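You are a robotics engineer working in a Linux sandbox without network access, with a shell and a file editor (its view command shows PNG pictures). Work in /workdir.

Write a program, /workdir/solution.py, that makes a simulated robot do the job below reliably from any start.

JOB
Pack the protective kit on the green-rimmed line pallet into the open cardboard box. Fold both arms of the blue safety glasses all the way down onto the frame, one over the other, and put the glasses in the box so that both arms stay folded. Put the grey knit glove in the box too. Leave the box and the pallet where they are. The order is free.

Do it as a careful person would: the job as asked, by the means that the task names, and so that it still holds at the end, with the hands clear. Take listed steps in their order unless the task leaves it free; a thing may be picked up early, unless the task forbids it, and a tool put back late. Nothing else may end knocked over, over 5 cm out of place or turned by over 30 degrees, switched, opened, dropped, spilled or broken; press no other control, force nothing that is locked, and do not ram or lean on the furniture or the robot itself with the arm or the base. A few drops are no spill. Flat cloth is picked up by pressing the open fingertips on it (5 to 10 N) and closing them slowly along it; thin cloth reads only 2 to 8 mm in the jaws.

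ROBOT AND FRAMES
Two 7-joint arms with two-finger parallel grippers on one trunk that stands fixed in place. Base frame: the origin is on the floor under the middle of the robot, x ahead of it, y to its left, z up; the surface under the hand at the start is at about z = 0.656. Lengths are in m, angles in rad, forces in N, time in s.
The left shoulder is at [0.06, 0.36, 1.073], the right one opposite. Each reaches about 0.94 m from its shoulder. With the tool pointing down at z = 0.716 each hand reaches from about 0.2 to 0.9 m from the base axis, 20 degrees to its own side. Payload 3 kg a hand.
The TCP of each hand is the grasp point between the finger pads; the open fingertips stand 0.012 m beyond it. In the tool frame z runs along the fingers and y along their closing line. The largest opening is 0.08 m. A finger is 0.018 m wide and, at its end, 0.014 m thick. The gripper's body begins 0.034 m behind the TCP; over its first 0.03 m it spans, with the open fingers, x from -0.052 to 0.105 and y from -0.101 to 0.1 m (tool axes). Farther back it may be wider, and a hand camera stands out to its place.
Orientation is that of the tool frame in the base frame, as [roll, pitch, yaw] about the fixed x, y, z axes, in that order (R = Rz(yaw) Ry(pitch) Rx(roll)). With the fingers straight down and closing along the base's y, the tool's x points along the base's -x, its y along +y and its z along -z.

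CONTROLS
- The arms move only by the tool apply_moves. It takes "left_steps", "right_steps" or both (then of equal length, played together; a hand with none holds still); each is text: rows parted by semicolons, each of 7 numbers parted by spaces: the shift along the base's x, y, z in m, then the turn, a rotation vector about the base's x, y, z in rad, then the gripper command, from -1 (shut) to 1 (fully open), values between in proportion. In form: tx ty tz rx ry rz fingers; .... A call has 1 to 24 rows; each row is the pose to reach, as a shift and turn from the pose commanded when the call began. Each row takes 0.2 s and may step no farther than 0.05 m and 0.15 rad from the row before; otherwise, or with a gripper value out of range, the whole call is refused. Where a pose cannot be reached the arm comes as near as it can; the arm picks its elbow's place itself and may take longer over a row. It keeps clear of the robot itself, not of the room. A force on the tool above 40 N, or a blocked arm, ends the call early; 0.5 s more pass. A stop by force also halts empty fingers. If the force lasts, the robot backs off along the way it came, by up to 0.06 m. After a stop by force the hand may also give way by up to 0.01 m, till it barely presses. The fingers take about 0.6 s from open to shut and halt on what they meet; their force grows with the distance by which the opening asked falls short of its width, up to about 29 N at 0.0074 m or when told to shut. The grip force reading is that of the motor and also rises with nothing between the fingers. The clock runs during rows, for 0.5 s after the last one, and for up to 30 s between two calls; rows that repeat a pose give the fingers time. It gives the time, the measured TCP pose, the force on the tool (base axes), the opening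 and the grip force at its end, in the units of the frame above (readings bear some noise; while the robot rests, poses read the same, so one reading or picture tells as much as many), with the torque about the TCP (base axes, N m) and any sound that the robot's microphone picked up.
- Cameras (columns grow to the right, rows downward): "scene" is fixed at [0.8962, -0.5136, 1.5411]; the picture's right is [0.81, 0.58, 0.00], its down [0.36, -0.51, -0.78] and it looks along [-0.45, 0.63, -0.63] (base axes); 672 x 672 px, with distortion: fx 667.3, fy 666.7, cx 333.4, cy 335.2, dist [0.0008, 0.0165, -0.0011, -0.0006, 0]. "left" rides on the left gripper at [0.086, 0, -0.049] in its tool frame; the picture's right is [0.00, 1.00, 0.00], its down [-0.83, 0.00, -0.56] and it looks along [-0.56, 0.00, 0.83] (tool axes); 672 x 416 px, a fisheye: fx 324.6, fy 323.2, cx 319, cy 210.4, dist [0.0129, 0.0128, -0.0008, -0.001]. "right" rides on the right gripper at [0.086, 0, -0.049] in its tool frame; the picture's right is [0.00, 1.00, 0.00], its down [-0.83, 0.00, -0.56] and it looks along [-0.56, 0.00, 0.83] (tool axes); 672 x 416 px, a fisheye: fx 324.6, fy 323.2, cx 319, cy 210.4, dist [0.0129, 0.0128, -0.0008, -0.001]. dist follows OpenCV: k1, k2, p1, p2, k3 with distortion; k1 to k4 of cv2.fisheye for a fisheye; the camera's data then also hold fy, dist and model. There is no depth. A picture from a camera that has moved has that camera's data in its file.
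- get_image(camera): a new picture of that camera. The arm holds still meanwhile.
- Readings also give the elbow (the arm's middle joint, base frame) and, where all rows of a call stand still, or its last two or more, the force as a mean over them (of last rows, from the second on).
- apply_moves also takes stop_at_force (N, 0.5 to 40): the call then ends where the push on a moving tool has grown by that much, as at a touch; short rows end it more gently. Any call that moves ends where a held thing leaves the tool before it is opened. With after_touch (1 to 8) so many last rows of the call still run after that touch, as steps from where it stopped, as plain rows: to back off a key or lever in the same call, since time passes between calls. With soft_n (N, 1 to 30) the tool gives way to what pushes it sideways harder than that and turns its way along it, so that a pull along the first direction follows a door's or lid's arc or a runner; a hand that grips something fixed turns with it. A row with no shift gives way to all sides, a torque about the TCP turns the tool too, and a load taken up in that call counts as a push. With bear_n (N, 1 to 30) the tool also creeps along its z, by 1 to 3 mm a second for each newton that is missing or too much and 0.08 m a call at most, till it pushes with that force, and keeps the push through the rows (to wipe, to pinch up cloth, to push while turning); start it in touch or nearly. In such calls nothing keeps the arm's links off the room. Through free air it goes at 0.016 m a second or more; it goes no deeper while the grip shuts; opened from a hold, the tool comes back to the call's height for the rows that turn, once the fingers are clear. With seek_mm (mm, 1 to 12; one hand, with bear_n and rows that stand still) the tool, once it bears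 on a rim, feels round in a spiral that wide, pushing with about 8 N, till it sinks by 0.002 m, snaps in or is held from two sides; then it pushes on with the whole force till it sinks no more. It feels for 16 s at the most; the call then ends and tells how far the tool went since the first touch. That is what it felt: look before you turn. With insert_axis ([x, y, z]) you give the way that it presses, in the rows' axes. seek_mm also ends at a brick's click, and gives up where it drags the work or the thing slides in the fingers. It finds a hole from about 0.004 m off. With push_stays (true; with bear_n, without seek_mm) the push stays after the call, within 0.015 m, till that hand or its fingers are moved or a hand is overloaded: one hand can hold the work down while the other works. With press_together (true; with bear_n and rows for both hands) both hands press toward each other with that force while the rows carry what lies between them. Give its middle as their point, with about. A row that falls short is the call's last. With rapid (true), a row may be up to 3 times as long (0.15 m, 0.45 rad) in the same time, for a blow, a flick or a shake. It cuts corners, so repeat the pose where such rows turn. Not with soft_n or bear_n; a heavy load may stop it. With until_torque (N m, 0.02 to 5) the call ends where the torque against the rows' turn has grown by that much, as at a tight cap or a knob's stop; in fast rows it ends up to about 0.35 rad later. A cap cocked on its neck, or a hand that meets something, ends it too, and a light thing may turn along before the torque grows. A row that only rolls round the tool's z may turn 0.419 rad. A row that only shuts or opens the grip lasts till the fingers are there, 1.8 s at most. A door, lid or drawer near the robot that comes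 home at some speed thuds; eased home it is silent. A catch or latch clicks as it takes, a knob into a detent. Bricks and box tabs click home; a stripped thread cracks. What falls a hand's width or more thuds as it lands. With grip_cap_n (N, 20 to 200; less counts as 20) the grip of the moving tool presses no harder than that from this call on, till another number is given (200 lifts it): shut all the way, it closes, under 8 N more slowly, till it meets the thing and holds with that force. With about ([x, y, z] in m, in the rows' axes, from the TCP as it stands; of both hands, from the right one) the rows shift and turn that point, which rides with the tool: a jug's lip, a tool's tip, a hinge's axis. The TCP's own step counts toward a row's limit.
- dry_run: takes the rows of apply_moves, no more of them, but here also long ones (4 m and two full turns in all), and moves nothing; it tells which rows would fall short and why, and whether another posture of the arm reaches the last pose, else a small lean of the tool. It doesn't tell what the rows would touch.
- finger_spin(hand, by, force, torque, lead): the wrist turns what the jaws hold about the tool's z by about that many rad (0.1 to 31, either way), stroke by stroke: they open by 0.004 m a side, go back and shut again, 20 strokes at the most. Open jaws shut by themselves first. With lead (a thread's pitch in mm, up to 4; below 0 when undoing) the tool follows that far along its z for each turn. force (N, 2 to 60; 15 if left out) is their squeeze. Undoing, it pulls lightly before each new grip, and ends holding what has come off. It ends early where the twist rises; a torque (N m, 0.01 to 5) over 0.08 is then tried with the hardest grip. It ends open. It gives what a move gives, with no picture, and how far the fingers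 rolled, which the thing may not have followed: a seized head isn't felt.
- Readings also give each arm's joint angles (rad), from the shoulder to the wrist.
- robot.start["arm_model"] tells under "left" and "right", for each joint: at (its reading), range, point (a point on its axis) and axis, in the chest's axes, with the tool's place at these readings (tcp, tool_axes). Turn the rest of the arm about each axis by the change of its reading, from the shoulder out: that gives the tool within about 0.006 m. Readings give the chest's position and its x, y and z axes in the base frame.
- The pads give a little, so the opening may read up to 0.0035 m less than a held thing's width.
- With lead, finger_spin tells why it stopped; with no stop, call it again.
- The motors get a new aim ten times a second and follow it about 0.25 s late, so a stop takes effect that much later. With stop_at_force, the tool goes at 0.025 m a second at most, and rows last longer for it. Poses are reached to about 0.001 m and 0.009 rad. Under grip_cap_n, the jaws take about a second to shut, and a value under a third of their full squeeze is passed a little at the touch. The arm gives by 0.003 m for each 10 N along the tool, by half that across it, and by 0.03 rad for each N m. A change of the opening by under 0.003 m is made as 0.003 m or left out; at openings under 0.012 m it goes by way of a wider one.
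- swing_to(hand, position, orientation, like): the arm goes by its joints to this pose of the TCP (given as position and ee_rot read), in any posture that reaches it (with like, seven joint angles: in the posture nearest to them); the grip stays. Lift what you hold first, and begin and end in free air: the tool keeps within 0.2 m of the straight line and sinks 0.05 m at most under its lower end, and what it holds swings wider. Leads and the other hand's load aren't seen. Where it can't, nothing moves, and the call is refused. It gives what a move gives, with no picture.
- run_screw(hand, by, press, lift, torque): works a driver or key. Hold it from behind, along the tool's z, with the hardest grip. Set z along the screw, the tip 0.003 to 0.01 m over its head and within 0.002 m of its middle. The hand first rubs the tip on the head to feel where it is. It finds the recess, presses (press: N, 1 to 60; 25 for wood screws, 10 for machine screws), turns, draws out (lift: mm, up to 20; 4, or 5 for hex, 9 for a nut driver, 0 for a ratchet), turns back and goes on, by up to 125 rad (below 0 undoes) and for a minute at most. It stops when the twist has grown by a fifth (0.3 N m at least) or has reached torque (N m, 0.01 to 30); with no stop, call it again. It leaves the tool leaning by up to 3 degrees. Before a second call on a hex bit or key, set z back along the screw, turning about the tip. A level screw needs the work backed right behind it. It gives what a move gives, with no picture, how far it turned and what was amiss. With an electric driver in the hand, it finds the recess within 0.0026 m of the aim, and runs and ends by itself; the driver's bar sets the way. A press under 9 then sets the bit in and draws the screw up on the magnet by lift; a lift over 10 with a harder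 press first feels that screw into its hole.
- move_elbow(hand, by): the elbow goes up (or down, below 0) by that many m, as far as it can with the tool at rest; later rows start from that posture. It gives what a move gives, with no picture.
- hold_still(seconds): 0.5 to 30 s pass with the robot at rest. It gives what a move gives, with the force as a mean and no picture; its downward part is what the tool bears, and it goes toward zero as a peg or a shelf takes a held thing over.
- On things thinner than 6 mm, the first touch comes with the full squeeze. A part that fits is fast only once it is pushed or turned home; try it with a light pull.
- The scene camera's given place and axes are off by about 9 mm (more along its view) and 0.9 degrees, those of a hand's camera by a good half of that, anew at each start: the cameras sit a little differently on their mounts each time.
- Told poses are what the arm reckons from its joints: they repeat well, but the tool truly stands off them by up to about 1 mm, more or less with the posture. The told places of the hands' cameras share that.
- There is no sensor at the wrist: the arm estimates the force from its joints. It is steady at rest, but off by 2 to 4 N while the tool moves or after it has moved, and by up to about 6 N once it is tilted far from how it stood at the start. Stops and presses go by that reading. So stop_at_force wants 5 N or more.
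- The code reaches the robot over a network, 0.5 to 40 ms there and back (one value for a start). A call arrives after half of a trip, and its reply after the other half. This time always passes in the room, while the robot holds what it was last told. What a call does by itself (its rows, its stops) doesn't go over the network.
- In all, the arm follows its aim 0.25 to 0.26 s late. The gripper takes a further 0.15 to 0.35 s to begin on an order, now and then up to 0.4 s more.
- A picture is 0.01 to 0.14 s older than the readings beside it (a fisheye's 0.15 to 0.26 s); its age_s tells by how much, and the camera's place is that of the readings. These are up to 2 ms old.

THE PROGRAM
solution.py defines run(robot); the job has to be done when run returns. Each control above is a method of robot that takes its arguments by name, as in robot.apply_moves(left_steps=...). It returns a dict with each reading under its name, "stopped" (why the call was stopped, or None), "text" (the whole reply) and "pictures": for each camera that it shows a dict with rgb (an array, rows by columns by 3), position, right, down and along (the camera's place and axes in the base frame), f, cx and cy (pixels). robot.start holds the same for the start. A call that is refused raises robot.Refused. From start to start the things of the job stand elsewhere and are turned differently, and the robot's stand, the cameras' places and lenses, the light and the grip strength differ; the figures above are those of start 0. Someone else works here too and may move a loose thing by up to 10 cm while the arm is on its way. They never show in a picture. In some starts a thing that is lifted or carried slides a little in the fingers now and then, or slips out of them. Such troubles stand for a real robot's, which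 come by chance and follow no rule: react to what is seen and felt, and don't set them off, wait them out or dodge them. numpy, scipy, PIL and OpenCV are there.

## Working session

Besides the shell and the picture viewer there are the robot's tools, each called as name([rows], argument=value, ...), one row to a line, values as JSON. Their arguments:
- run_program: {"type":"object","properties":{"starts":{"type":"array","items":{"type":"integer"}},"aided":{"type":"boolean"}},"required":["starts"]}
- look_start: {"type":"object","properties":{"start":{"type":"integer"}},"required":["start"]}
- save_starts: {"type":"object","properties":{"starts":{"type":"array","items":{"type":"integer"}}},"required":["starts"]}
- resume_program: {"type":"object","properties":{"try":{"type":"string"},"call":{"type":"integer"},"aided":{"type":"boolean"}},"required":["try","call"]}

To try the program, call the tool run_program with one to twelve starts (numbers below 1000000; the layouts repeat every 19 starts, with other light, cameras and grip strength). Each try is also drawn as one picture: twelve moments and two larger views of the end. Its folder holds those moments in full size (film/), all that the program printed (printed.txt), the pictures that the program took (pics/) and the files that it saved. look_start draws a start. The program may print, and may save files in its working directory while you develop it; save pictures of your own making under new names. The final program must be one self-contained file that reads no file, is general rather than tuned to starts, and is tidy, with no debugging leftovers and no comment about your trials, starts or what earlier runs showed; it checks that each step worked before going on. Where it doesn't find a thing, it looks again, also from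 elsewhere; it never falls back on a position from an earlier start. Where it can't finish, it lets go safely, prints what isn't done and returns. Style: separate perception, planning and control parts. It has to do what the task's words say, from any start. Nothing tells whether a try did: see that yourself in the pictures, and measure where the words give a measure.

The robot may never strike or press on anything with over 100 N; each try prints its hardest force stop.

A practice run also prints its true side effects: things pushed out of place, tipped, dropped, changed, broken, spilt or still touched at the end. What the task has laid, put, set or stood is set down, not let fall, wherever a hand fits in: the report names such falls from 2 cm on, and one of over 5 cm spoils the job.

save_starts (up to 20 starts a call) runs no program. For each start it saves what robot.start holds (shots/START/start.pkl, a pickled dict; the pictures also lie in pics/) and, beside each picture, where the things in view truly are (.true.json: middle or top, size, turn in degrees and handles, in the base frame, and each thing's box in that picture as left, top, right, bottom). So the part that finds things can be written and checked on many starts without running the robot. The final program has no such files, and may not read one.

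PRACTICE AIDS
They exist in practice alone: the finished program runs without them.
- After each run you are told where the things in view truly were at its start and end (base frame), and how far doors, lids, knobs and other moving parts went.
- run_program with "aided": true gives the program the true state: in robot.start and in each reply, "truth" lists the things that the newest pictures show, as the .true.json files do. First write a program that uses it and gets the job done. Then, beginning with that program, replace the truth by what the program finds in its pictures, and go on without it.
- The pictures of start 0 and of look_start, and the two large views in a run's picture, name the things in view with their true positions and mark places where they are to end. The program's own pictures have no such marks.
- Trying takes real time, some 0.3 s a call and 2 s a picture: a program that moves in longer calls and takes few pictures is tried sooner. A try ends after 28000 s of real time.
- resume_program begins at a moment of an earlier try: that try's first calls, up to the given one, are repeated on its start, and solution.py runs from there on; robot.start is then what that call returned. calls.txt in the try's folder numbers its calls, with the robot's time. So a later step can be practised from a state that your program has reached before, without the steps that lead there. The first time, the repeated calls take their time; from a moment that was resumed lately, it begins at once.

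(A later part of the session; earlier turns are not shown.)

```bash
cd /workdir; cat runs/009_start9/trace.txt runs/009_start1/trace.txt
```

```text
  0.0 #0   spot_box  B[0.457 0.12  0.72 ] y183.1 TRUE [0.448, 0.129, 0.726] y3.0
 15.9 #13  examine_glasses True G[ 0.503 -0.227  0.72 ] y-150 up[ 0. -0.  1.] f[-0.8 -0.6] TRUE [0.503, -0.227, 0.74] y-150.0 tilt0 f[0.0, 0.0] pic3
 33.1 #26  examine_glasses True G[ 0.503 -0.225  0.72 ] y-150 up[-0.   -0.01  1.  ] f[-0.2 -0.4] TRUE [0.503, -0.227, 0.74] y-150.0 tilt0 f[0.0, 0.0] pic6
 46.3 #30  measure_box  B[0.448 0.13  0.72 ] y183.3 TRUE [0.448, 0.129, 0.726] y3.0
 53.1 #35  track_glove True V[ 0.61  -0.099  0.72 ] y-38 t1 mid[ 0.68  -0.148  0.72 ] TRUE [0.688, -0.153, 0.733] pic8
 53.1 #35  >fold r[[ 0.52  -0.232  1.035] s17]
 63.3 #39   check_glasses  TRUE [0.503, -0.227, 0.74] y-150.0 tilt0 f[0.0, 0.0] pic9
 66.3 #42   !check_glasses Setback('the glasses have been moved')
 76.0 #47  measure_box  B[0.449 0.13  0.72 ] y3.2 TRUE [0.448, 0.129, 0.726] y3.0
 81.2 #51  track_glove True V[ 0.61  -0.099  0.72 ] y-38 t1 mid[ 0.68  -0.148  0.72 ] TRUE [0.688, -0.153, 0.733] pic12
 85.9 #55  track_glasses  G[ 0.502 -0.227  0.72 ] y-150 up[-0. -0.  1.] f[-1.  -0.2] TRUE [0.503, -0.227, 0.74] y-150.0 tilt0 f[0.0, 0.0] pic13
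 85.9 #55  >fold r[[ 0.519 -0.233  1.035] s17]
 97.8 #59   check_glasses  TRUE [0.503, -0.227, 0.74] y-150.0 tilt0 f[0.0, 0.0] pic14
100.6 #62   !check_glasses Setback('the glasses have been moved')
109.9 #67  measure_box  B[0.449 0.129 0.72 ] y3.1 TRUE [0.448, 0.129, 0.726] y3.0
113.8 #71  track_glove True V[ 0.609 -0.1    0.72 ] y-38 t1 mid[ 0.679 -0.148  0.72 ] TRUE [0.688, -0.153, 0.733] pic17
119.2 #75  track_glasses  G[ 0.504 -0.226  0.72 ] y-150 up[-0.   -0.01  1.  ] f[-0.5 -0.7] TRUE [0.503, -0.227, 0.74] y-150.0 tilt0 f[0.0, 0.0] pic18
119.2 #75  >fold r[[ 0.52  -0.233  1.035] s17]
126.6 #79   check_glasses  TRUE [0.503, -0.227, 0.74] y-150.0 tilt0 f[0.0, 0.0] pic19
129.4 #82   !check_glasses Setback('the glasses have been moved')
138.9 #87  measure_box  B[0.449 0.129 0.72 ] y3.1 TRUE [0.448, 0.129, 0.726] y3.0
142.6 #91  track_glove True V[ 0.609 -0.098  0.72 ] y-38 t1 mid[ 0.679 -0.147  0.72 ] TRUE [0.688, -0.153, 0.733] pic22
148.1 #95  track_glasses  G[ 0.503 -0.226  0.72 ] y-150 up[-0.   -0.01  1.  ] f[-0.6 -0.7] TRUE [0.503, -0.227, 0.74] y-150.0 tilt0 f[0.0, 0.0] pic23
148.1 #95  >fold r[[ 0.52  -0.233  1.035] s17]
155.2 #99   check_glasses  TRUE [0.503, -0.227, 0.74] y-150.0 tilt0 f[0.0, 0.0] pic24
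158.2 #102  !check_glasses Setback('the glasses have been moved')
167.8 #107 measure_box  B[0.449 0.129 0.72 ] y3.1 TRUE [0.448, 0.129, 0.726] y3.0
171.5 #111 track_glove True V[ 0.609 -0.099  0.72 ] y-38 t1 mid[ 0.679 -0.148  0.72 ] TRUE [0.688, -0.153, 0.733] pic27
176.9 #115 track_glasses  G[ 0.504 -0.226  0.72 ] y-150 up[-0.   -0.01  1.  ] f[-0.5 -0.9] TRUE [0.503, -0.227, 0.74] y-150.0 tilt0 f[0.0, 0.0] pic28
176.9 #115 >fold r[[ 0.52  -0.233  1.035] s17]
184.3 #119  check_glasses  TRUE [0.503, -0.227, 0.74] y-150.0 tilt0 f[0.0, 0.0] pic29
187.3 #122  !check_glasses Setback('the glasses have been moved')
196.6 #127 measure_box  B[0.449 0.129 0.72 ] y3.0 TRUE [0.448, 0.129, 0.726] y3.0
201.8 #131 track_glove True V[ 0.609 -0.099  0.72 ] y-38 t1 mid[ 0.679 -0.148  0.72 ] TRUE [0.688, -0.153, 0.733] pic32
207.2 #135 track_glasses  G[ 0.503 -0.226  0.721] y-150 up[-0.   -0.01  1.  ] f[-0.7 -0.7] TRUE [0.503, -0.227, 0.74] y-150.0 tilt0 f[0.0, 0.0] pic33
207.2 #135 >fold r[[ 0.52  -0.233  1.035] s17]
214.7 #139  check_glasses  TRUE [0.503, -0.227, 0.74] y-150.0 tilt0 f[0.0, 0.0] pic34
217.7 #142  !check_glasses Setback('the glasses have been moved')
227.3 #147 measure_box  B[0.449 0.13  0.72 ] y3.2 TRUE [0.448, 0.129, 0.726] y3.0
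231.1 #151 track_glove True V[ 0.609 -0.099  0.72 ] y-38 t1 mid[ 0.679 -0.148  0.72 ] TRUE [0.688, -0.153, 0.733] pic37
235.9 #155 track_glasses  G[ 0.503 -0.226  0.72 ] y-150 up[-0. -0.  1.] f[-0.9  0.1] TRUE [0.503, -0.227, 0.74] y-150.0 tilt0 f[0.0, 0.0] pic38
235.9 #155 >fold r[[ 0.519 -0.233  1.035] s17]
247.7 #159  check_glasses  TRUE [0.503, -0.227, 0.74] y-150.0 tilt0 f[0.0, 0.0] pic39
250.6 #162  !check_glasses Setback('the glasses have been moved')
259.9 #167 measure_box  B[0.448 0.129 0.72 ] y183.0 TRUE [0.448, 0.129, 0.726] y3.0
265.1 #171 track_glove True V[ 0.61  -0.098  0.72 ] y-39 t1 mid[ 0.679 -0.147  0.72 ] TRUE [0.688, -0.153, 0.733] pic42
270.6 #175 track_glasses  G[ 0.504 -0.226  0.721] y-150 up[-0.   -0.01  1.  ] f[-0.4 -0.9] TRUE [0.503, -0.227, 0.74] y-150.0 tilt0 f[0.0, 0.0] pic43
270.6 #175 >fold r[[ 0.52  -0.233  1.035] s17]
278.0 #179  check_glasses  TRUE [0.503, -0.227, 0.74] y-150.0 tilt0 f[0.0, 0.0] pic44
280.8 #182  !check_glasses Setback('the glasses have been moved')
290.2 #187 measure_box  B[0.449 0.129 0.72 ] y3.2 TRUE [0.448, 0.129, 0.726] y3.0
295.4 #191 track_glove True V[ 0.61  -0.098  0.72 ] y-39 t1 mid[ 0.679 -0.147  0.72 ] TRUE [0.688, -0.153, 0.733] pic47
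300.9 #195 track_glasses  G[ 0.504 -0.226  0.721] y-150 up[-0.   -0.01  1.  ] f[-0.5 -0.9] TRUE [0.503, -0.227, 0.74] y-150.0 tilt0 f[0.0, 0.0] pic48
300.9 #195 >fold r[[ 0.52  -0.233  1.035] s17]
308.5 #199  check_glasses  TRUE [0.503, -0.227, 0.74] y-150.0 tilt0 f[0.0, 0.0] pic49
311.5 #202  !check_glasses Setback('the glasses have been moved')
320.8 #207 measure_box  B[0.449 0.129 0.72 ] y3.1 TRUE [0.448, 0.129, 0.726] y3.0
326.0 #211 track_glove True V[ 0.609 -0.099  0.72 ] y-38 t1 mid[ 0.679 -0.148  0.72 ] TRUE [0.688, -0.153, 0.733] pic52
331.5 #215 track_glasses  G[ 0.504 -0.226  0.721] y-150 up[-0.   -0.01  1.  ] f[-0.6 -0.7] TRUE [0.503, -0.227, 0.74] y-150.0 tilt0 f[0.0, 0.0] pic53
331.5 #215 >fold r[[ 0.52  -0.233  1.035] s17]
339.1 #219  check_glasses  TRUE [0.503, -0.227, 0.74] y-150.0 tilt0 f[0.0, 0.0] pic54
341.9 #222  !check_glasses Setback('the glasses have been moved')
351.4 #227 measure_box  B[0.449 0.129 0.72 ] y3.1 TRUE [0.448, 0.129, 0.726] y3.0
355.3 #231 track_glove True V[ 0.609 -0.099  0.72 ] y-38 t1 mid[ 0.679 -0.147  0.72 ] TRUE [0.688, -0.153, 0.733] pic57
360.7 #235 track_glasses  G[ 0.503 -0.226  0.721] y-150 up[-0.   -0.01  1.  ] f[-0.6 -0.7] TRUE [0.503, -0.227, 0.74] y-150.0 tilt0 f[0.0, 0.0] pic58
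360.7 #235 >fold r[[ 0.52  -0.233  1.035] s17]
368.1 #239  check_glasses  TRUE [0.503, -0.227, 0.74] y-150.0 tilt0 f[0.0, 0.0] pic59
370.9 #242  !check_glasses Setback('the glasses have been moved')
380.3 #247 measure_box  B[0.449 0.129 0.72 ] y3.1 TRUE [0.448, 0.129, 0.726] y3.0
385.5 #251 track_glove True V[ 0.609 -0.098  0.72 ] y-38 t1 mid[ 0.679 -0.147  0.72 ] TRUE [0.688, -0.153, 0.733] pic62
390.9 #255 track_glasses  G[ 0.503 -0.226  0.72 ] y-150 up[-0.   -0.01  1.  ] f[-0.6 -0.7] TRUE [0.503, -0.227, 0.74] y-150.0 tilt0 f[0.0, 0.0] pic63
390.9 #255 >fold r[[ 0.52  -0.233  1.035] s17]
398.0 #259  check_glasses  TRUE [0.503, -0.227, 0.74] y-150.0 tilt0 f[0.0, 0.0] pic64
400.8 #262  !check_glasses Setback('the glasses have been moved')
410.1 #267 measure_box  B[0.449 0.129 0.72 ] y3.0 TRUE [0.448, 0.129, 0.726] y3.0
415.3 #271 track_glove True V[ 0.61 -0.1   0.72] y-38 t1 mid[ 0.68  -0.149  0.72 ] TRUE [0.688, -0.153, 0.733] pic67
419.9 #275 track_glasses  G[ 0.503 -0.227  0.72 ] y-150 up[-0.  0.  1.] f[-0.7 -0.5] TRUE [0.503, -0.227, 0.74] y-150.0 tilt0 f[0.0, 0.0] pic68
419.9 #275 >fold r[[ 0.519 -0.233  1.035] s17]
431.6 #279  check_glasses  TRUE [0.503, -0.227, 0.74] y-150.0 tilt0 f[0.0, 0.0] pic69
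434.6 #282  !check_glasses Setback('the glasses have been moved')
444.1 #287 measure_box  B[0.449 0.129 0.72 ] y3.0 TRUE [0.448, 0.129, 0.726] y3.0
447.9 #291 track_glove True V[ 0.609 -0.099  0.72 ] y-38 t1 mid[ 0.679 -0.147  0.72 ] TRUE [0.688, -0.153, 0.733] pic72
452.6 #295 track_glasses  G[ 0.503 -0.227  0.72 ] y-150 up[-0. -0.  1.] f[-0.9  0. ] TRUE [0.503, -0.227, 0.74] y-150.0 tilt0 f[0.0, 0.0] pic73
452.6 #295 >fold r[[ 0.519 -0.233  1.035] s17]
464.4 #299  check_glasses  TRUE [0.503, -0.227, 0.74] y-150.0 tilt0 f[0.0, 0.0] pic74
467.4 #302  !check_glasses Setback('the glasses have been moved')
476.9 #307 measure_box  B[0.449 0.129 0.72 ] y3.2 TRUE [0.448, 0.129, 0.726] y3.0
480.6 #311 track_glove True V[ 0.61  -0.099  0.72 ] y-38 t1 mid[ 0.68  -0.147  0.72 ] TRUE [0.688, -0.153, 0.733] pic77
485.3 #315 track_glasses  G[ 0.502 -0.226  0.72 ] y-150 up[-0. -0.  1.] f[-1.  0.] TRUE [0.503, -0.227, 0.74] y-150.0 tilt0 f[0.0, 0.0] pic78
485.3 #315 >fold r[[ 0.519 -0.233  1.035] s17]
497.2 #319  check_glasses  TRUE [0.503, -0.227, 0.74] y-150.0 tilt0 f[0.0, 0.0] pic79
500.0 #322  !check_glasses Setback('the glasses have been moved')
509.5 #327 measure_box  B[0.449 0.129 0.72 ] y183.1 TRUE [0.448, 0.129, 0.726] y3.0
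514.7 #331 track_glove True V[ 0.609 -0.098  0.72 ] y-38 t1 mid[ 0.679 -0.147  0.72 ] TRUE [0.688, -0.153, 0.733] pic82
520.1 #335 track_glasses  G[ 0.504 -0.226  0.721] y-150 up[-0.   -0.01  1.  ] f[-0.5 -0.8] TRUE [0.503, -0.227, 0.74] y-150.0 tilt0 f[0.0, 0.0] pic83
520.1 #335 >fold r[[ 0.52  -0.233  1.035] s17]
527.4 #339  check_glasses  TRUE [0.503, -0.227, 0.74] y-150.0 tilt0 f[0.0, 0.0] pic84
530.4 #342  !check_glasses Setback('the glasses have been moved')
539.7 #347 measure_box  B[0.448 0.129 0.72 ] y183.2 TRUE [0.448, 0.129, 0.726] y3.0
544.9 #351 track_glove True V[ 0.61  -0.099  0.72 ] y-38 t1 mid[ 0.68  -0.148  0.72 ] TRUE [0.688, -0.153, 0.733] pic87
550.3 #355 track_glasses  G[ 0.504 -0.226  0.72 ] y-150 up[-0.   -0.01  1.  ] f[-0.3 -1.1] TRUE [0.503, -0.227, 0.74] y-150.0 tilt0 f[0.0, 0.0] pic88
550.3 #355 >fold r[[ 0.521 -0.233  1.035] s17]
557.6 #359  check_glasses  TRUE [0.503, -0.227, 0.74] y-150.0 tilt0 f[0.0, 0.0] pic89
560.4 #362  !check_glasses Setback('the glasses have been moved')
569.7 #367 measure_box  B[0.449 0.129 0.72 ] y3.1 TRUE [0.448, 0.129, 0.726] y3.0
573.4 #371 track_glove True V[ 0.609 -0.099  0.72 ] y-38 t1 mid[ 0.679 -0.148  0.72 ] TRUE [0.688, -0.153, 0.733] pic92
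578.8 #375 track_glasses  G[ 0.503 -0.226  0.721] y-150 up[-0.   -0.01  1.  ] f[-0.5 -0.8] TRUE [0.503, -0.227, 0.74] y-150.0 tilt0 f[0.0, 0.0] pic93
578.8 #375 >fold r[[ 0.52  -0.233  1.035] s17]
586.1 #379  check_glasses  TRUE [0.503, -0.227, 0.74] y-150.0 tilt0 f[0.0, 0.0] pic94
589.2 #382  !check_glasses Setback('the glasses have been moved')
598.5 #387 measure_box  B[0.449 0.129 0.72 ] y183.1 TRUE [0.448, 0.129, 0.726] y3.0
602.9 #391 track_glove True V[ 0.61 -0.1   0.72] y-38 t1 mid[ 0.68  -0.148  0.72 ] TRUE [0.688, -0.153, 0.733] pic97
608.3 #395 track_glasses  G[ 0.504 -0.226  0.72 ] y-150 up[ 0. -0.  1.] f[-0.1 -0.4] TRUE [0.503, -0.227, 0.74] y-150.0 tilt0 f[0.0, 0.0] pic98
608.3 #395 >fold r[[ 0.52  -0.233  1.035] s17]
620.5 #399  check_glasses  TRUE [0.503, -0.227, 0.74] y-150.0 tilt0 f[0.0, 0.0] pic99
623.4 #402  !check_glasses Setback('the glasses have been moved')
632.9 #407 measure_box  B[0.449 0.129 0.72 ] y3.1 TRUE [0.448, 0.129, 0.726] y3.0
636.5 #411 track_glove True V[ 0.61 -0.1   0.72] y-38 t1 mid[ 0.68  -0.148  0.72 ] TRUE [0.688, -0.153, 0.733] pic102
642.0 #415 track_glasses  G[ 0.503 -0.226  0.721] y-150 up[-0.   -0.01  1.  ] f[-0.6 -0.7] TRUE [0.503, -0.227, 0.74] y-150.0 tilt0 f[0.0, 0.0] pic103
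642.0 #415 >fold r[[ 0.52  -0.233  1.035] s17]
649.3 #419  check_glasses  TRUE [0.503, -0.227, 0.74] y-150.0 tilt0 f[0.0, 0.0] pic104
652.1 #422  !check_glasses Setback('the glasses have been moved')
661.4 #427 measure_box  B[0.449 0.129 0.72 ] y3.1 TRUE [0.448, 0.129, 0.726] y3.0
665.1 #431 track_glove True V[ 0.61 -0.1   0.72] y-38 t1 mid[ 0.68  -0.148  0.72 ] TRUE [0.688, -0.153, 0.733] pic107
670.5 #435 track_glasses  G[ 0.504 -0.226  0.721] y-150 up[-0.   -0.01  1.  ] f[-0.5 -0.9] TRUE [0.503, -0.227, 0.74] y-150.0 tilt0 f[0.0, 0.0] pic108
670.5 #435 >fold r[[ 0.52  -0.233  1.035] s17]
677.7 #439  check_glasses  TRUE [0.503, -0.227, 0.74] y-150.0 tilt0 f[0.0, 0.0] pic109
680.5 #442  !check_glasses Setback('the glasses have been moved')
689.9 #447 measure_box  B[0.449 0.129 0.72 ] y3.1 TRUE [0.448, 0.129, 0.726] y3.0
693.7 #451 track_glove True V[ 0.609 -0.099  0.72 ] y-38 t1 mid[ 0.679 -0.147  0.72 ] TRUE [0.688, -0.153, 0.733] pic112
699.1 #455 track_glasses  G[ 0.503 -0.226  0.721] y-150 up[-0.   -0.01  1.  ] f[-0.6 -0.8] TRUE [0.503, -0.227, 0.74] y-150.0 tilt0 f[0.0, 0.0] pic113
699.1 #455 >fold r[[ 0.52  -0.233  1.035] s17]
706.1 #459  check_glasses  TRUE [0.503, -0.227, 0.74] y-150.0 tilt0 f[0.0, 0.0] pic114
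709.1 #462  !check_glasses Setback('the glasses have been moved')
718.4 #467 measure_box  B[0.449 0.129 0.72 ] y183.1 TRUE [0.448, 0.129, 0.726] y3.0
722.2 #471 track_glove True V[ 0.61  -0.098  0.72 ] y-39 t1 mid[ 0.679 -0.147  0.72 ] TRUE [0.688, -0.153, 0.733] pic117
726.9 #475 track_glasses  G[ 0.503 -0.226  0.72 ] y-150 up[-0.  0.  1.] f[-1.4 -1.2] TRUE [0.503, -0.227, 0.74] y-150.0 tilt0 f[0.0, 0.0] pic118
726.9 #475 >fold r[[ 0.52  -0.233  1.035] s17]
738.8 #479  check_glasses  TRUE [0.503, -0.227, 0.74] y-150.0 tilt0 f[0.0, 0.0] pic119
741.6 #482  !check_glasses Setback('the glasses have been moved')
750.9 #487 measure_box  B[0.449 0.129 0.72 ] y3.0 TRUE [0.448, 0.129, 0.726] y3.0
754.7 #491 track_glove True V[ 0.61 -0.1   0.72] y-38 t1 mid[ 0.68  -0.148  0.72 ] TRUE [0.688, -0.153, 0.733] pic122
760.1 #495 track_glasses  G[ 0.503 -0.226  0.72 ] y-150 up[-0. -0.  1.] f[-0.6 -0.7] TRUE [0.503, -0.227, 0.74] y-150.0 tilt0 f[0.0, 0.0] pic123
760.1 #495 >fold r[[ 0.52  -0.233  1.035] s17]
767.5 #499  check_glasses  TRUE [0.503, -0.227, 0.74] y-150.0 tilt0 f[0.0, 0.0] pic124
770.4 #502  !check_glasses Setback('the glasses have been moved')
779.9 #507 measure_box  B[0.449 0.129 0.72 ] y183.2 TRUE [0.448, 0.129, 0.726] y3.0
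785.1 #511 track_glove True V[ 0.61 -0.1   0.72] y-38 t1 mid[ 0.68  -0.148  0.72 ] TRUE [0.688, -0.153, 0.733] pic127
790.5 #515 track_glasses  G[ 0.503 -0.226  0.721] y-150 up[-0.   -0.01  1.  ] f[-0.6 -0.8] TRUE [0.503, -0.227, 0.74] y-150.0 tilt0 f[0.0, 0.0] pic128
790.5 #515 >fold r[[ 0.52  -0.233  1.035] s17]
797.7 #519  check_glasses  TRUE [0.503, -0.227, 0.74] y-150.0 tilt0 f[0.0, 0.0] pic129
800.5 #522  !check_glasses Setback('the glasses have been moved')
809.8 #527 measure_box  B[0.449 0.129 0.72 ] y3.1 TRUE [0.448, 0.129, 0.726] y3.0
815.0 #531 track_glove True V[ 0.61 -0.1   0.72] y-38 t1 mid[ 0.68  -0.148  0.72 ] TRUE [0.688, -0.153, 0.733] pic132
819.6 #535 track_glasses  G[ 0.503 -0.226  0.72 ] y-150 up[-0.  0.  1.] f[-0.5 -0.5] TRUE [0.503, -0.227, 0.74] y-150.0 tilt0 f[0.0, 0.0] pic133
819.6 #535 >fold r[[ 0.52  -0.233  1.035] s17]
831.1 #539  check_glasses  TRUE [0.503, -0.227, 0.74] y-150.0 tilt0 f[0.0, 0.0] pic134
834.1 #542  !check_glasses Setback('the glasses have been moved')
843.4 #547 measure_box  B[0.449 0.129 0.72 ] y3.2 TRUE [0.448, 0.129, 0.726] y3.0
848.6 #551 track_glove True V[ 0.61 -0.1   0.72] y-38 t1 mid[ 0.681 -0.148  0.72 ] TRUE [0.688, -0.153, 0.733] pic137
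854.0 #555 track_glasses  G[ 0.504 -0.226  0.721] y-150 up[-0.   -0.01  1.  ] f[-0.7 -0.8] TRUE [0.503, -0.227, 0.74] y-150.0 tilt0 f[0.0, 0.0] pic138
854.0 #555 >fold r[[ 0.52  -0.233  1.035] s17]
861.2 #559  check_glasses  TRUE [0.503, -0.227, 0.74] y-150.0 tilt0 f[0.0, 0.0] pic139
< truncated lines 165-221 >
...'the glove has been moved')
301.6 #179  >put_back r[[ 0.634 -0.153  0.737] s20]
314.2 #187 measure_box  B[0.645 0.193 0.72 ] y94.9 TRUE [0.647, 0.195, 0.726] y-85.0
322.1 #192 track_glove True V[ 0.645 -0.112  0.72 ] y-105 t1 mid[ 0.628 -0.196  0.72 ] TRUE [0.626, -0.204, 0.733] pic38
329.8 #197 track_glasses  G[0.641 0.254 0.726] y-173 up[ 0. -0.  1.] f[88.5 86.5] TRUE [0.638, 0.254, 0.746] y-173.0 tilt0 f[88.0, 88.0] pic39
343.2 #206 bare_top  TRUE [0.626, -0.204, 0.733] pic41
343.2 #206 >shift r[[ 0.634 -0.154  0.737] s20] r[[ 0.58  -0.172  0.749] s64]
346.9 #210  check_glove  TRUE [0.626, -0.204, 0.733] pic42
351.4 #213  !check_glove Setback('the glove has been moved')
351.4 #213  >put_back r[[ 0.634 -0.154  0.737] s20]
364.0 #221 measure_box  B[0.645 0.194 0.72 ] y94.9 TRUE [0.647, 0.195, 0.726] y-85.0
373.4 #226 track_glove True V[ 0.643 -0.112  0.72 ] y-104 t1 mid[ 0.628 -0.196  0.72 ] TRUE [0.626, -0.204, 0.733] pic45
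381.2 #231 track_glasses  G[0.64  0.254 0.726] y-173 up[ 0. -0.  1.] f[89.6 86.2] TRUE [0.638, 0.254, 0.746] y-173.0 tilt0 f[88.0, 88.0] pic46
394.7 #240 bare_top  TRUE [0.626, -0.204, 0.733] pic48
394.7 #240 >shift r[[ 0.633 -0.154  0.737] s20] r[[ 0.58  -0.171  0.749] s64]
398.2 #244  check_glove  TRUE [0.626, -0.204, 0.733] pic49
403.0 #247  !check_glove Setback('the glove has been moved')
403.0 #247  >put_back r[[ 0.633 -0.154  0.737] s20]
415.6 #255 measure_box  B[0.645 0.193 0.72 ] y95.0 TRUE [0.647, 0.195, 0.726] y-85.0
423.5 #260 track_glove True V[ 0.644 -0.113  0.72 ] y-105 t1 mid[ 0.628 -0.197  0.72 ] TRUE [0.626, -0.204, 0.733] pic52
431.3 #265 track_glasses  G[0.641 0.254 0.726] y-172 up[ 0. -0.  1.] f[90.2 86.1] TRUE [0.638, 0.254, 0.746] y-173.0 tilt0 f[88.0, 88.0] pic53
446.1 #274 bare_top  TRUE [0.626, -0.204, 0.733] pic55
446.1 #274 >shift r[[ 0.634 -0.155  0.737] s20] r[[ 0.58  -0.172  0.749] s63]
449.9 #278  check_glove  TRUE [0.626, -0.204, 0.733] pic56
454.2 #281  !check_glove Setback('the glove has been moved')
454.2 #281  >put_back r[[ 0.634 -0.155  0.737] s20]
466.8 #289 measure_box  B[0.645 0.193 0.72 ] y95.0 TRUE [0.647, 0.195, 0.726] y-85.0
476.2 #294 track_glove True V[ 0.645 -0.113  0.72 ] y-104 t1 mid[ 0.628 -0.197  0.72 ] TRUE [0.626, -0.204, 0.733] pic59
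484.1 #299 track_glasses  G[0.64  0.254 0.726] y-173 up[ 0. -0.  1.] f[87.1 85.7] TRUE [0.638, 0.254, 0.746] y-173.0 tilt0 f[88.0, 88.0] pic60
497.6 #308 bare_top  TRUE [0.626, -0.204, 0.733] pic62
497.6 #308 >shift r[[ 0.634 -0.155  0.737] s20] r[[ 0.58  -0.172  0.749] s63]
501.3 #312  check_glove  TRUE [0.626, -0.204, 0.733] pic63
505.8 #315  !check_glove Setback('the glove has been moved')
505.8 #315  >put_back r[[ 0.634 -0.155  0.737] s20]
518.4 #323 measure_box  B[0.645 0.194 0.72 ] y94.9 TRUE [0.647, 0.195, 0.726] y-85.0
526.3 #328 track_glove True V[ 0.644 -0.113  0.72 ] y-105 t1 mid[ 0.628 -0.197  0.72 ] TRUE [0.626, -0.204, 0.733] pic66
534.2 #333 track_glasses  G[0.64  0.254 0.726] y-172 up[ 0. -0.  1.] f[89.8 86.3] TRUE [0.638, 0.254, 0.746] y-173.0 tilt0 f[88.0, 88.0] pic67
547.7 #342 bare_top  TRUE [0.626, -0.204, 0.733] pic69
547.7 #342 >shift r[[ 0.633 -0.155  0.737] s20] r[[ 0.579 -0.172  0.749] s63]
551.3 #346  check_glove  TRUE [0.626, -0.204, 0.733] pic70
555.7 #349  !check_glove Setback('the glove has been moved')
555.7 #349  >put_back r[[ 0.633 -0.155  0.737] s20]
568.3 #357 measure_box  B[0.645 0.193 0.72 ] y94.9 TRUE [0.647, 0.195, 0.726] y-85.0
577.7 #362 track_glove True V[ 0.644 -0.113  0.72 ] y-104 t1 mid[ 0.628 -0.196  0.72 ] TRUE [0.626, -0.204, 0.733] pic73
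585.5 #367 track_glasses  G[0.641 0.254 0.726] y-172 up[ 0. -0.  1.] f[90.3 86. ] TRUE [0.638, 0.254, 0.746] y-173.0 tilt0 f[88.0, 88.0] pic74
600.3 #376 bare_top  TRUE [0.626, -0.204, 0.733] pic76
600.3 #376 >shift r[[ 0.633 -0.154  0.737] s20] r[[ 0.58  -0.172  0.749] s63]
604.0 #380  check_glove  TRUE [0.626, -0.204, 0.733] pic77
608.3 #383  !check_glove Setback('the glove has been moved')
608.3 #383  >put_back r[[ 0.633 -0.154  0.737] s20]
620.9 #391 measure_box  B[0.645 0.194 0.72 ] y95.0 TRUE [0.647, 0.195, 0.726] y-85.0
628.8 #396 track_glove True V[ 0.645 -0.113  0.72 ] y-105 t1 mid[ 0.628 -0.197  0.72 ] TRUE [0.626, -0.204, 0.733] pic80
636.7 #401 track_glasses  G[0.64  0.254 0.726] y-172 up[ 0. -0.  1.] f[90.3 85.9] TRUE [0.638, 0.254, 0.746] y-173.0 tilt0 f[88.0, 88.0] pic81
651.6 #410 bare_top  TRUE [0.626, -0.204, 0.733] pic83
651.6 #410 >shift r[[ 0.634 -0.155  0.737] s20] r[[ 0.58  -0.173  0.749] s63]
655.3 #414  check_glove  TRUE [0.626, -0.204, 0.733] pic84
659.8 #417  !check_glove Setback('the glove has been moved')
659.8 #417  >put_back r[[ 0.634 -0.155  0.737] s20]
672.2 #425 measure_box  B[0.645 0.193 0.72 ] y94.9 TRUE [0.647, 0.195, 0.726] y-85.0
681.7 #430 track_glove True V[ 0.645 -0.113  0.72 ] y-105 t1 mid[ 0.628 -0.197  0.72 ] TRUE [0.626, -0.204, 0.733] pic87
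689.5 #435 track_glasses  G[0.641 0.254 0.726] y-172 up[0. 0. 1.] f[90.3 86.4] TRUE [0.638, 0.254, 0.746] y-173.0 tilt0 f[88.0, 88.0] pic88
703.0 #444 bare_top  TRUE [0.626, -0.204, 0.733] pic90
703.0 #444 >shift r[[ 0.634 -0.155  0.737] s20] r[[ 0.58  -0.173  0.749] s63]
706.7 #448  check_glove  TRUE [0.626, -0.204, 0.733] pic91
711.0 #451  !check_glove Setback('the glove has been moved')
711.0 #451  >put_back r[[ 0.634 -0.155  0.737] s20]
723.5 #459 measure_box  B[0.645 0.193 0.72 ] y94.9 TRUE [0.647, 0.195, 0.726] y-85.0
732.9 #464 track_glove True V[ 0.645 -0.113  0.72 ] y-104 t1 mid[ 0.628 -0.197  0.72 ] TRUE [0.626, -0.204, 0.733] pic94
740.7 #469 track_glasses  G[0.641 0.254 0.726] y-173 up[ 0. -0.  1.] f[89.5 85.7] TRUE [0.638, 0.254, 0.746] y-173.0 tilt0 f[88.0, 88.0] pic95
754.1 #478 bare_top  TRUE [0.626, -0.204, 0.733] pic97
754.1 #478 >shift r[[ 0.634 -0.155  0.737] s20] r[[ 0.58  -0.172  0.749] s63]
757.8 #482  check_glove  TRUE [0.626, -0.204, 0.733] pic98
762.1 #485  !check_glove Setback('the glove has been moved')
762.1 #485  >put_back r[[ 0.634 -0.155  0.737] s20]
774.6 #493 measure_box  B[0.645 0.193 0.72 ] y95.0 TRUE [0.647, 0.195, 0.726] y-85.0
782.7 #498 track_glove True V[ 0.645 -0.113  0.72 ] y-104 t1 mid[ 0.628 -0.197  0.72 ] TRUE [0.626, -0.204, 0.733] pic101
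791.1 #503 track_glasses  G[0.641 0.254 0.726] y-172 up[ 0. -0.  1.] f[90.  86.2] TRUE [0.638, 0.254, 0.746] y-173.0 tilt0 f[88.0, 88.0] pic102
806.0 #512 bare_top  TRUE [0.626, -0.204, 0.733] pic104
806.0 #512 >shift r[[ 0.634 -0.155  0.737] s20] r[[ 0.58  -0.172  0.749] s64]
809.7 #516  check_glove  TRUE [0.626, -0.204, 0.733] pic105
814.0 #519  !check_glove Setback('the glove has been moved')
814.0 #519  >put_back r[[ 0.634 -0.155  0.737] s20]
826.6 #527 measure_box  B[0.645 0.194 0.72 ] y95.0 TRUE [0.647, 0.195, 0.726] y-85.0
834.6 #532 track_glove True V[ 0.645 -0.112  0.72 ] y-105 t1 mid[ 0.628 -0.196  0.72 ] TRUE [0.626, -0.204, 0.733] pic108
842.2 #537 track_glasses  G[0.64  0.254 0.726] y-172 up[-0.  0.  1.] f[89.9 87. ] TRUE [0.638, 0.254, 0.746] y-173.0 tilt0 f[88.0, 88.0] pic109
855.7 #546 bare_top  TRUE [0.626, -0.204, 0.733] pic111
855.7 #546 >shift r[[ 0.634 -0.154  0.737] s20] r[[ 0.58  -0.172  0.749] s63]
859.2 #550  check_glove  TRUE [0.626, -0.204, 0.733] pic112
863.5 #553  !check_glove Setback('the glove has been moved')
863.5 #553  >put_back r[[ 0.634 -0.154  0.737] s20]
876.0 #561 measure_box  B[0.645 0.194 0.72 ] y95.0 TRUE [0.647, 0.195, 0.726] y-85.0
884.1 #566 track_glove True V[ 0.642 -0.113  0.72 ] y-104 t1 mid[ 0.627 -0.197  0.72 ] TRUE [0.626, -0.204, 0.733] pic115
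892.5 #571 track_glasses  G[0.641 0.254 0.726] y-172 up[ 0. -0.  1.] f[90.2 85.9] TRUE [0.638, 0.254, 0.746] y-173.0 tilt0 f[88.0, 88.0] pic116
906.7 #580 bare_top  TRUE [0.626, -0.204, 0.733] pic118
906.7 #580 >shift r[[ 0.632 -0.155  0.737] s20] r[[ 0.579 -0.172  0.749] s63]
910.3 #584  check_glove  TRUE [0.626, -0.204, 0.733] pic119
914.6 #587  !check_glove Setback('the glove has been moved')
914.6 #587  >put_back r[[ 0.632 -0.155  0.737] s20]
927.2 #595 measure_box  B[0.645 0.194 0.72 ] y95.0 TRUE [0.647, 0.195, 0.726] y-85.0
936.6 #600 track_glove True V[ 0.643 -0.112  0.72 ] y-104 t1 mid[ 0.628 -0.196  0.72 ] TRUE [0.626, -0.204, 0.733] pic122
944.4 #605 track_glasses  G[0.64  0.254 0.726] y-172 up[-0. -0.  1.] f[89.4 85.6] TRUE [0.638, 0.254, 0.746] y-173.0 tilt0 f[88.0, 88.0] pic123
957.9 #614 bare_top  TRUE [0.626, -0.204, 0.733] pic125
957.9 #614 >shift r[[ 0.633 -0.154  0.737] s20] r[[ 0.58  -0.171  0.749] s63]
961.5 #618  check_glove  TRUE [0.626, -0.204, 0.733] pic126
966.0 #621  !check_glove Setback('the glove has been moved')
966.0 #621  >put_back r[[ 0.633 -0.154  0.737] s20]
978.4 #629 measure_box  B[0.645 0.194 0.72 ] y95.0 TRUE [0.647, 0.195, 0.726] y-85.0
987.9 #634 track_glove True V[ 0.645 -0.113  0.72 ] y-105 t1 mid[ 0.628 -0.197  0.72 ] TRUE [0.626, -0.204, 0.733] pic129
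995.7 #639 track_glasses  G[0.64  0.254 0.726] y-172 up[-0.  0.  1.] f[88.8 88.5] TRUE [0.638, 0.254, 0.746] y-173.0 tilt0 f[88.0, 88.0] pic130
1009.1 #648 bare_top  TRUE [0.626, -0.204, 0.733] pic132
1009.1 #648 >shift r[[ 0.634 -0.155  0.737] s20] r[[ 0.58  -0.173  0.749] s63]
1012.9 #652  check_glove  TRUE [0.626, -0.204, 0.733] pic133
1017.4 #655  !check_glove Setback('the glove has been moved')
1017.4 #655  >put_back r[[ 0.634 -0.155  0.737] s20]
1030.0 #663 measure_box  B[0.645 0.193 0.72 ] y95.0 TRUE [0.647, 0.195, 0.726] y-85.0
1038.0 #668 track_glove True V[ 0.645 -0.112  0.72 ] y-105 t1 mid[ 0.629 -0.196  0.72 ] TRUE [0.626, -0.204, 0.733] pic136
1045.6 #673 track_glasses  G[0.638 0.254 0.726] y-173 up[-0. -0.  1.] f[89.5 87.2] TRUE [0.638, 0.254, 0.746] y-173.0 tilt0 f[88.0, 88.0] pic137
1060.5 #682 bare_top  TRUE [0.626, -0.204, 0.733] pic139
1060.5 #682 >shift r[[ 0.635 -0.154  0.737] s20] r[[ 0.581 -0.172  0.749] s64]
1064.1 #686  check_glove  TRUE [0.626, -0.204, 0.733] pic140
1068.7 #689  !check_glove Setback('the glove has been moved')
1068.7 #689  >put_back r[[ 0.635 -0.154  0.737] s20]
1081.3 #697 measure_box  B[0.645 0.193 0.72 ] y94.9 TRUE [0.647, 0.195, 0.726] y-85.0
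1090.7 #702 track_glove True V[ 0.645 -0.112  0.72 ] y-104 t1 mid[ 0.628 -0.196  0.72 ] TRUE [0.626, -0.204, 0.733] pic143
1098.6 #707 track_glasses  G[0.64  0.254 0.726] y-172 up[ 0. -0.  1.] f[89.5 86.1] TRUE [0.638, 0.254, 0.746] y-173.0 tilt0 f[88.0, 88.0] pic144
1112.0 #716 bare_top  TRUE [0.626, -0.204, 0.733] pic146
1112.0 #716 >shift r[[ 0.634 -0.154  0.737] s20] r[[ 0.58  -0.172  0.749] s63]
1115.7 #720  check_glove  TRUE [0.626, -0.204, 0.733] pic147
1120.2 #723  !check_glove Setback('the glove has been moved')
1120.2 #723  >put_back r[[ 0.634 -0.154  0.737] s20]
1132.8 #731 measure_box  B[0.645 0.193 0.72 ] y94.9 TRUE [0.647, 0.195, 0.726] y-85.0
1142.2 #736 track_glove True V[ 0.643 -0.113  0.72 ] y-104 t1 mid[ 0.628 -0.197  0.72 ] TRUE [0.626, -0.204, 0.733] pic150
1149.9 #741 track_glasses  G[0.641 0.254 0.726] y-172 up[-0. -0.  1.] f[90.3 86.3] TRUE [0.638, 0.254, 0.746] y-173.0 tilt0 f[88.0, 88.0] pic151
1163.2 #750 bare_top  TRUE [0.626, -0.204, 0.733] pic153
1163.2 #750 >shift r[[ 0.633 -0.155  0.737] s20] r[[ 0.58  -0.172  0.749] s64]
1166.9 #754  check_glove  TRUE [0.626, -0.204, 0.733] pic154
1171.3 #757  !check_glove Setback('the glove has been moved')
1171.3 #757  >put_back r[[ 0.633 -0.155  0.737] s20]
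1183.8 #765 measure_box  B[0.645 0.193 0.72 ] y95.0 TRUE [0.647, 0.195, 0.726] y-85.0
1192.0 #770 track_glove True V[ 0.642 -0.113  0.72 ] y-104 t1 mid[ 0.627 -0.197  0.72 ] TRUE [0.626, -0.204, 0.733] pic157
1200.4 #775 track_glasses  G[0.641 0.254 0.726] y-172 up[-0.  0.  1.] f[90.3 86.5] TRUE [0.638, 0.254, 0.746] y-173.0 tilt0 f[88.0, 88.0] pic158
1215.2 #784 bare_top  TRUE [0.626, -0.204, 0.733] pic160
1215.2 #784 >shift r[[ 0.632 -0.155  0.737] s20] r[[ 0.579 -0.172  0.749] s63]
1218.8 #788  check_glove  TRUE [0.626, -0.204, 0.733] pic161
1223.1 #791  !check_glove Setback('the glove has been moved')
1223.1 #791  >put_back r[[ 0.632 -0.155  0.737] s20]
1235.7 #799 measure_box  B[0.645 0.193 0.72 ] y95.0 TRUE [0.647, 0.195, 0.726] y-85.0
1245.1 #804 track_glove True V[ 0.645 -0.112  0.72 ] y-105 t1 mid[ 0.628 -0.196  0.72 ] TRUE [0.626, -0.204, 0.733] pic164
1252.8 #809 track_glasses  G[0.64  0.254 0.726] y-173 up[ 0. -0.  1.] f[89.5 85.8] TRUE [0.638, 0.254, 0.746] y-173.0 tilt0 f[88.0, 88.0] pic165
1266.3 #818 bare_top  TRUE [0.626, -0.204, 0.733] pic167
1266.3 #818 >shift r[[ 0.634 -0.154  0.737] s20] r[[ 0.58  -0.171  0.749] s62]
1269.9 #822  check_glove  TRUE [0.626, -0.204, 0.733] pic168
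1274.4 #825  !check_glove Setback('the glove has been moved')
1274.4 #825  >put_back r[[ 0.634 -0.154  0.737] s20]
1286.8 #833 measure_box  B[0.645 0.193 0.72 ] y94.9 TRUE [0.647, 0.195, 0.726] y-85.0
1296.3 #838 track_glove True V[ 0.644 -0.113  0.72 ] y-105 t1 mid[ 0.628 -0.197  0.72 ] TRUE [0.626, -0.204, 0.733] pic171
1303.9 #843 track_glasses  G[0.641 0.254 0.726] y-172 up[ 0. -0.  1.] f[89.7 85.3] TRUE [0.638, 0.254, 0.746] y-173.0 tilt0 f[88.0, 88.0] pic172
1317.4 #852 bare_top  TRUE [0.626, -0.204, 0.733] pic174
1317.4 #852 >shift r[[ 0.634 -0.155  0.737] s20] r[[ 0.58  -0.173  0.749] s63]
1321.0 #856  check_glove  TRUE [0.626, -0.204, 0.733] pic175
1325.5 #859  !check_glove Setback('the glove has been moved')
1325.5 #859  >put_back r[[ 0.634 -0.155  0.737] s20]
1338.0 #867 measure_box  B[0.645 0.193 0.72 ] y94.9 TRUE [0.647, 0.195, 0.726] y-85.0
1345.9 #872 track_glove True V[ 0.646 -0.113  0.72 ] y-105 t1 mid[ 0.628 -0.196  0.72 ] TRUE [0.626, -0.204, 0.733] pic178
1353.6 #877 track_glasses  G[0.641 0.254 0.726] y-172 up[ 0. -0.  1.] f[90.3 86.4] TRUE [0.638, 0.254, 0.746] y-173.0 tilt0 f[88.0, 88.0] pic179
1368.4 #886 bare_top  TRUE [0.626, -0.204, 0.733] pic181
1368.4 #886 >shift r[[ 0.635 -0.154  0.737] s20] r[[ 0.58  -0.172  0.749] s64]
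1372.0 #890  check_glove  TRUE [0.626, -0.204, 0.733] pic182
1376.3 #893  !check_glove Setback('the glove has been moved')
1376.3 #893  >put_back r[[ 0.635 -0.154  0.737] s20]
1388.8 #901 measure_box  B[0.645 0.194 0.72 ] y94.9 TRUE [0.647, 0.195, 0.726] y-85.0
1398.2 #906 track_glove True V[ 0.645 -0.112  0.72 ] y-104 t1 mid[ 0.628 -0.196  0.72 ] TRUE [0.626, -0.204, 0.733] pic185
1406.1 #911 track_glasses  G[0.641 0.254 0.726] y-172 up[ 0. -0.  1.] f[90.3 85.6] TRUE [0.638, 0.254, 0.746] y-173.0 tilt0 f[88.0, 88.0] pic186
1420.9 #920 bare_top  TRUE [0.626, -0.204, 0.733] pic188
1420.9 #920 >shift r[[ 0.634 -0.154  0.737] s20] r[[ 0.58  -0.172  0.749] s63]
1424.5 #924  check_glove  TRUE [0.626, -0.204, 0.733] pic189
1429.0 #927  !check_glove Setback('the glove has been moved')
1429.0 #927  >put_back r[[ 0.634 -0.154  0.737] s20]
1441.6 #935 measure_box  B[0.645 0.194 0.72 ] y95.0 TRUE [0.647, 0.195, 0.726] y-85.0
1449.6 #940 track_glove True V[ 0.644 -0.112  0.72 ] y-104 t1 mid[ 0.628 -0.196  0.72 ] TRUE [0.626, -0.204, 0.733] pic192
1457.4 #945 track_glasses  G[0.642 0.254 0.726] y-172 up[ 0.   -0.01  1.  ] f[90.2 85.4] TRUE [0.638, 0.254, 0.746] y-173.0 tilt0 f[88.0, 88.0] pic193
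1461.2 #946 END cpu 64
```

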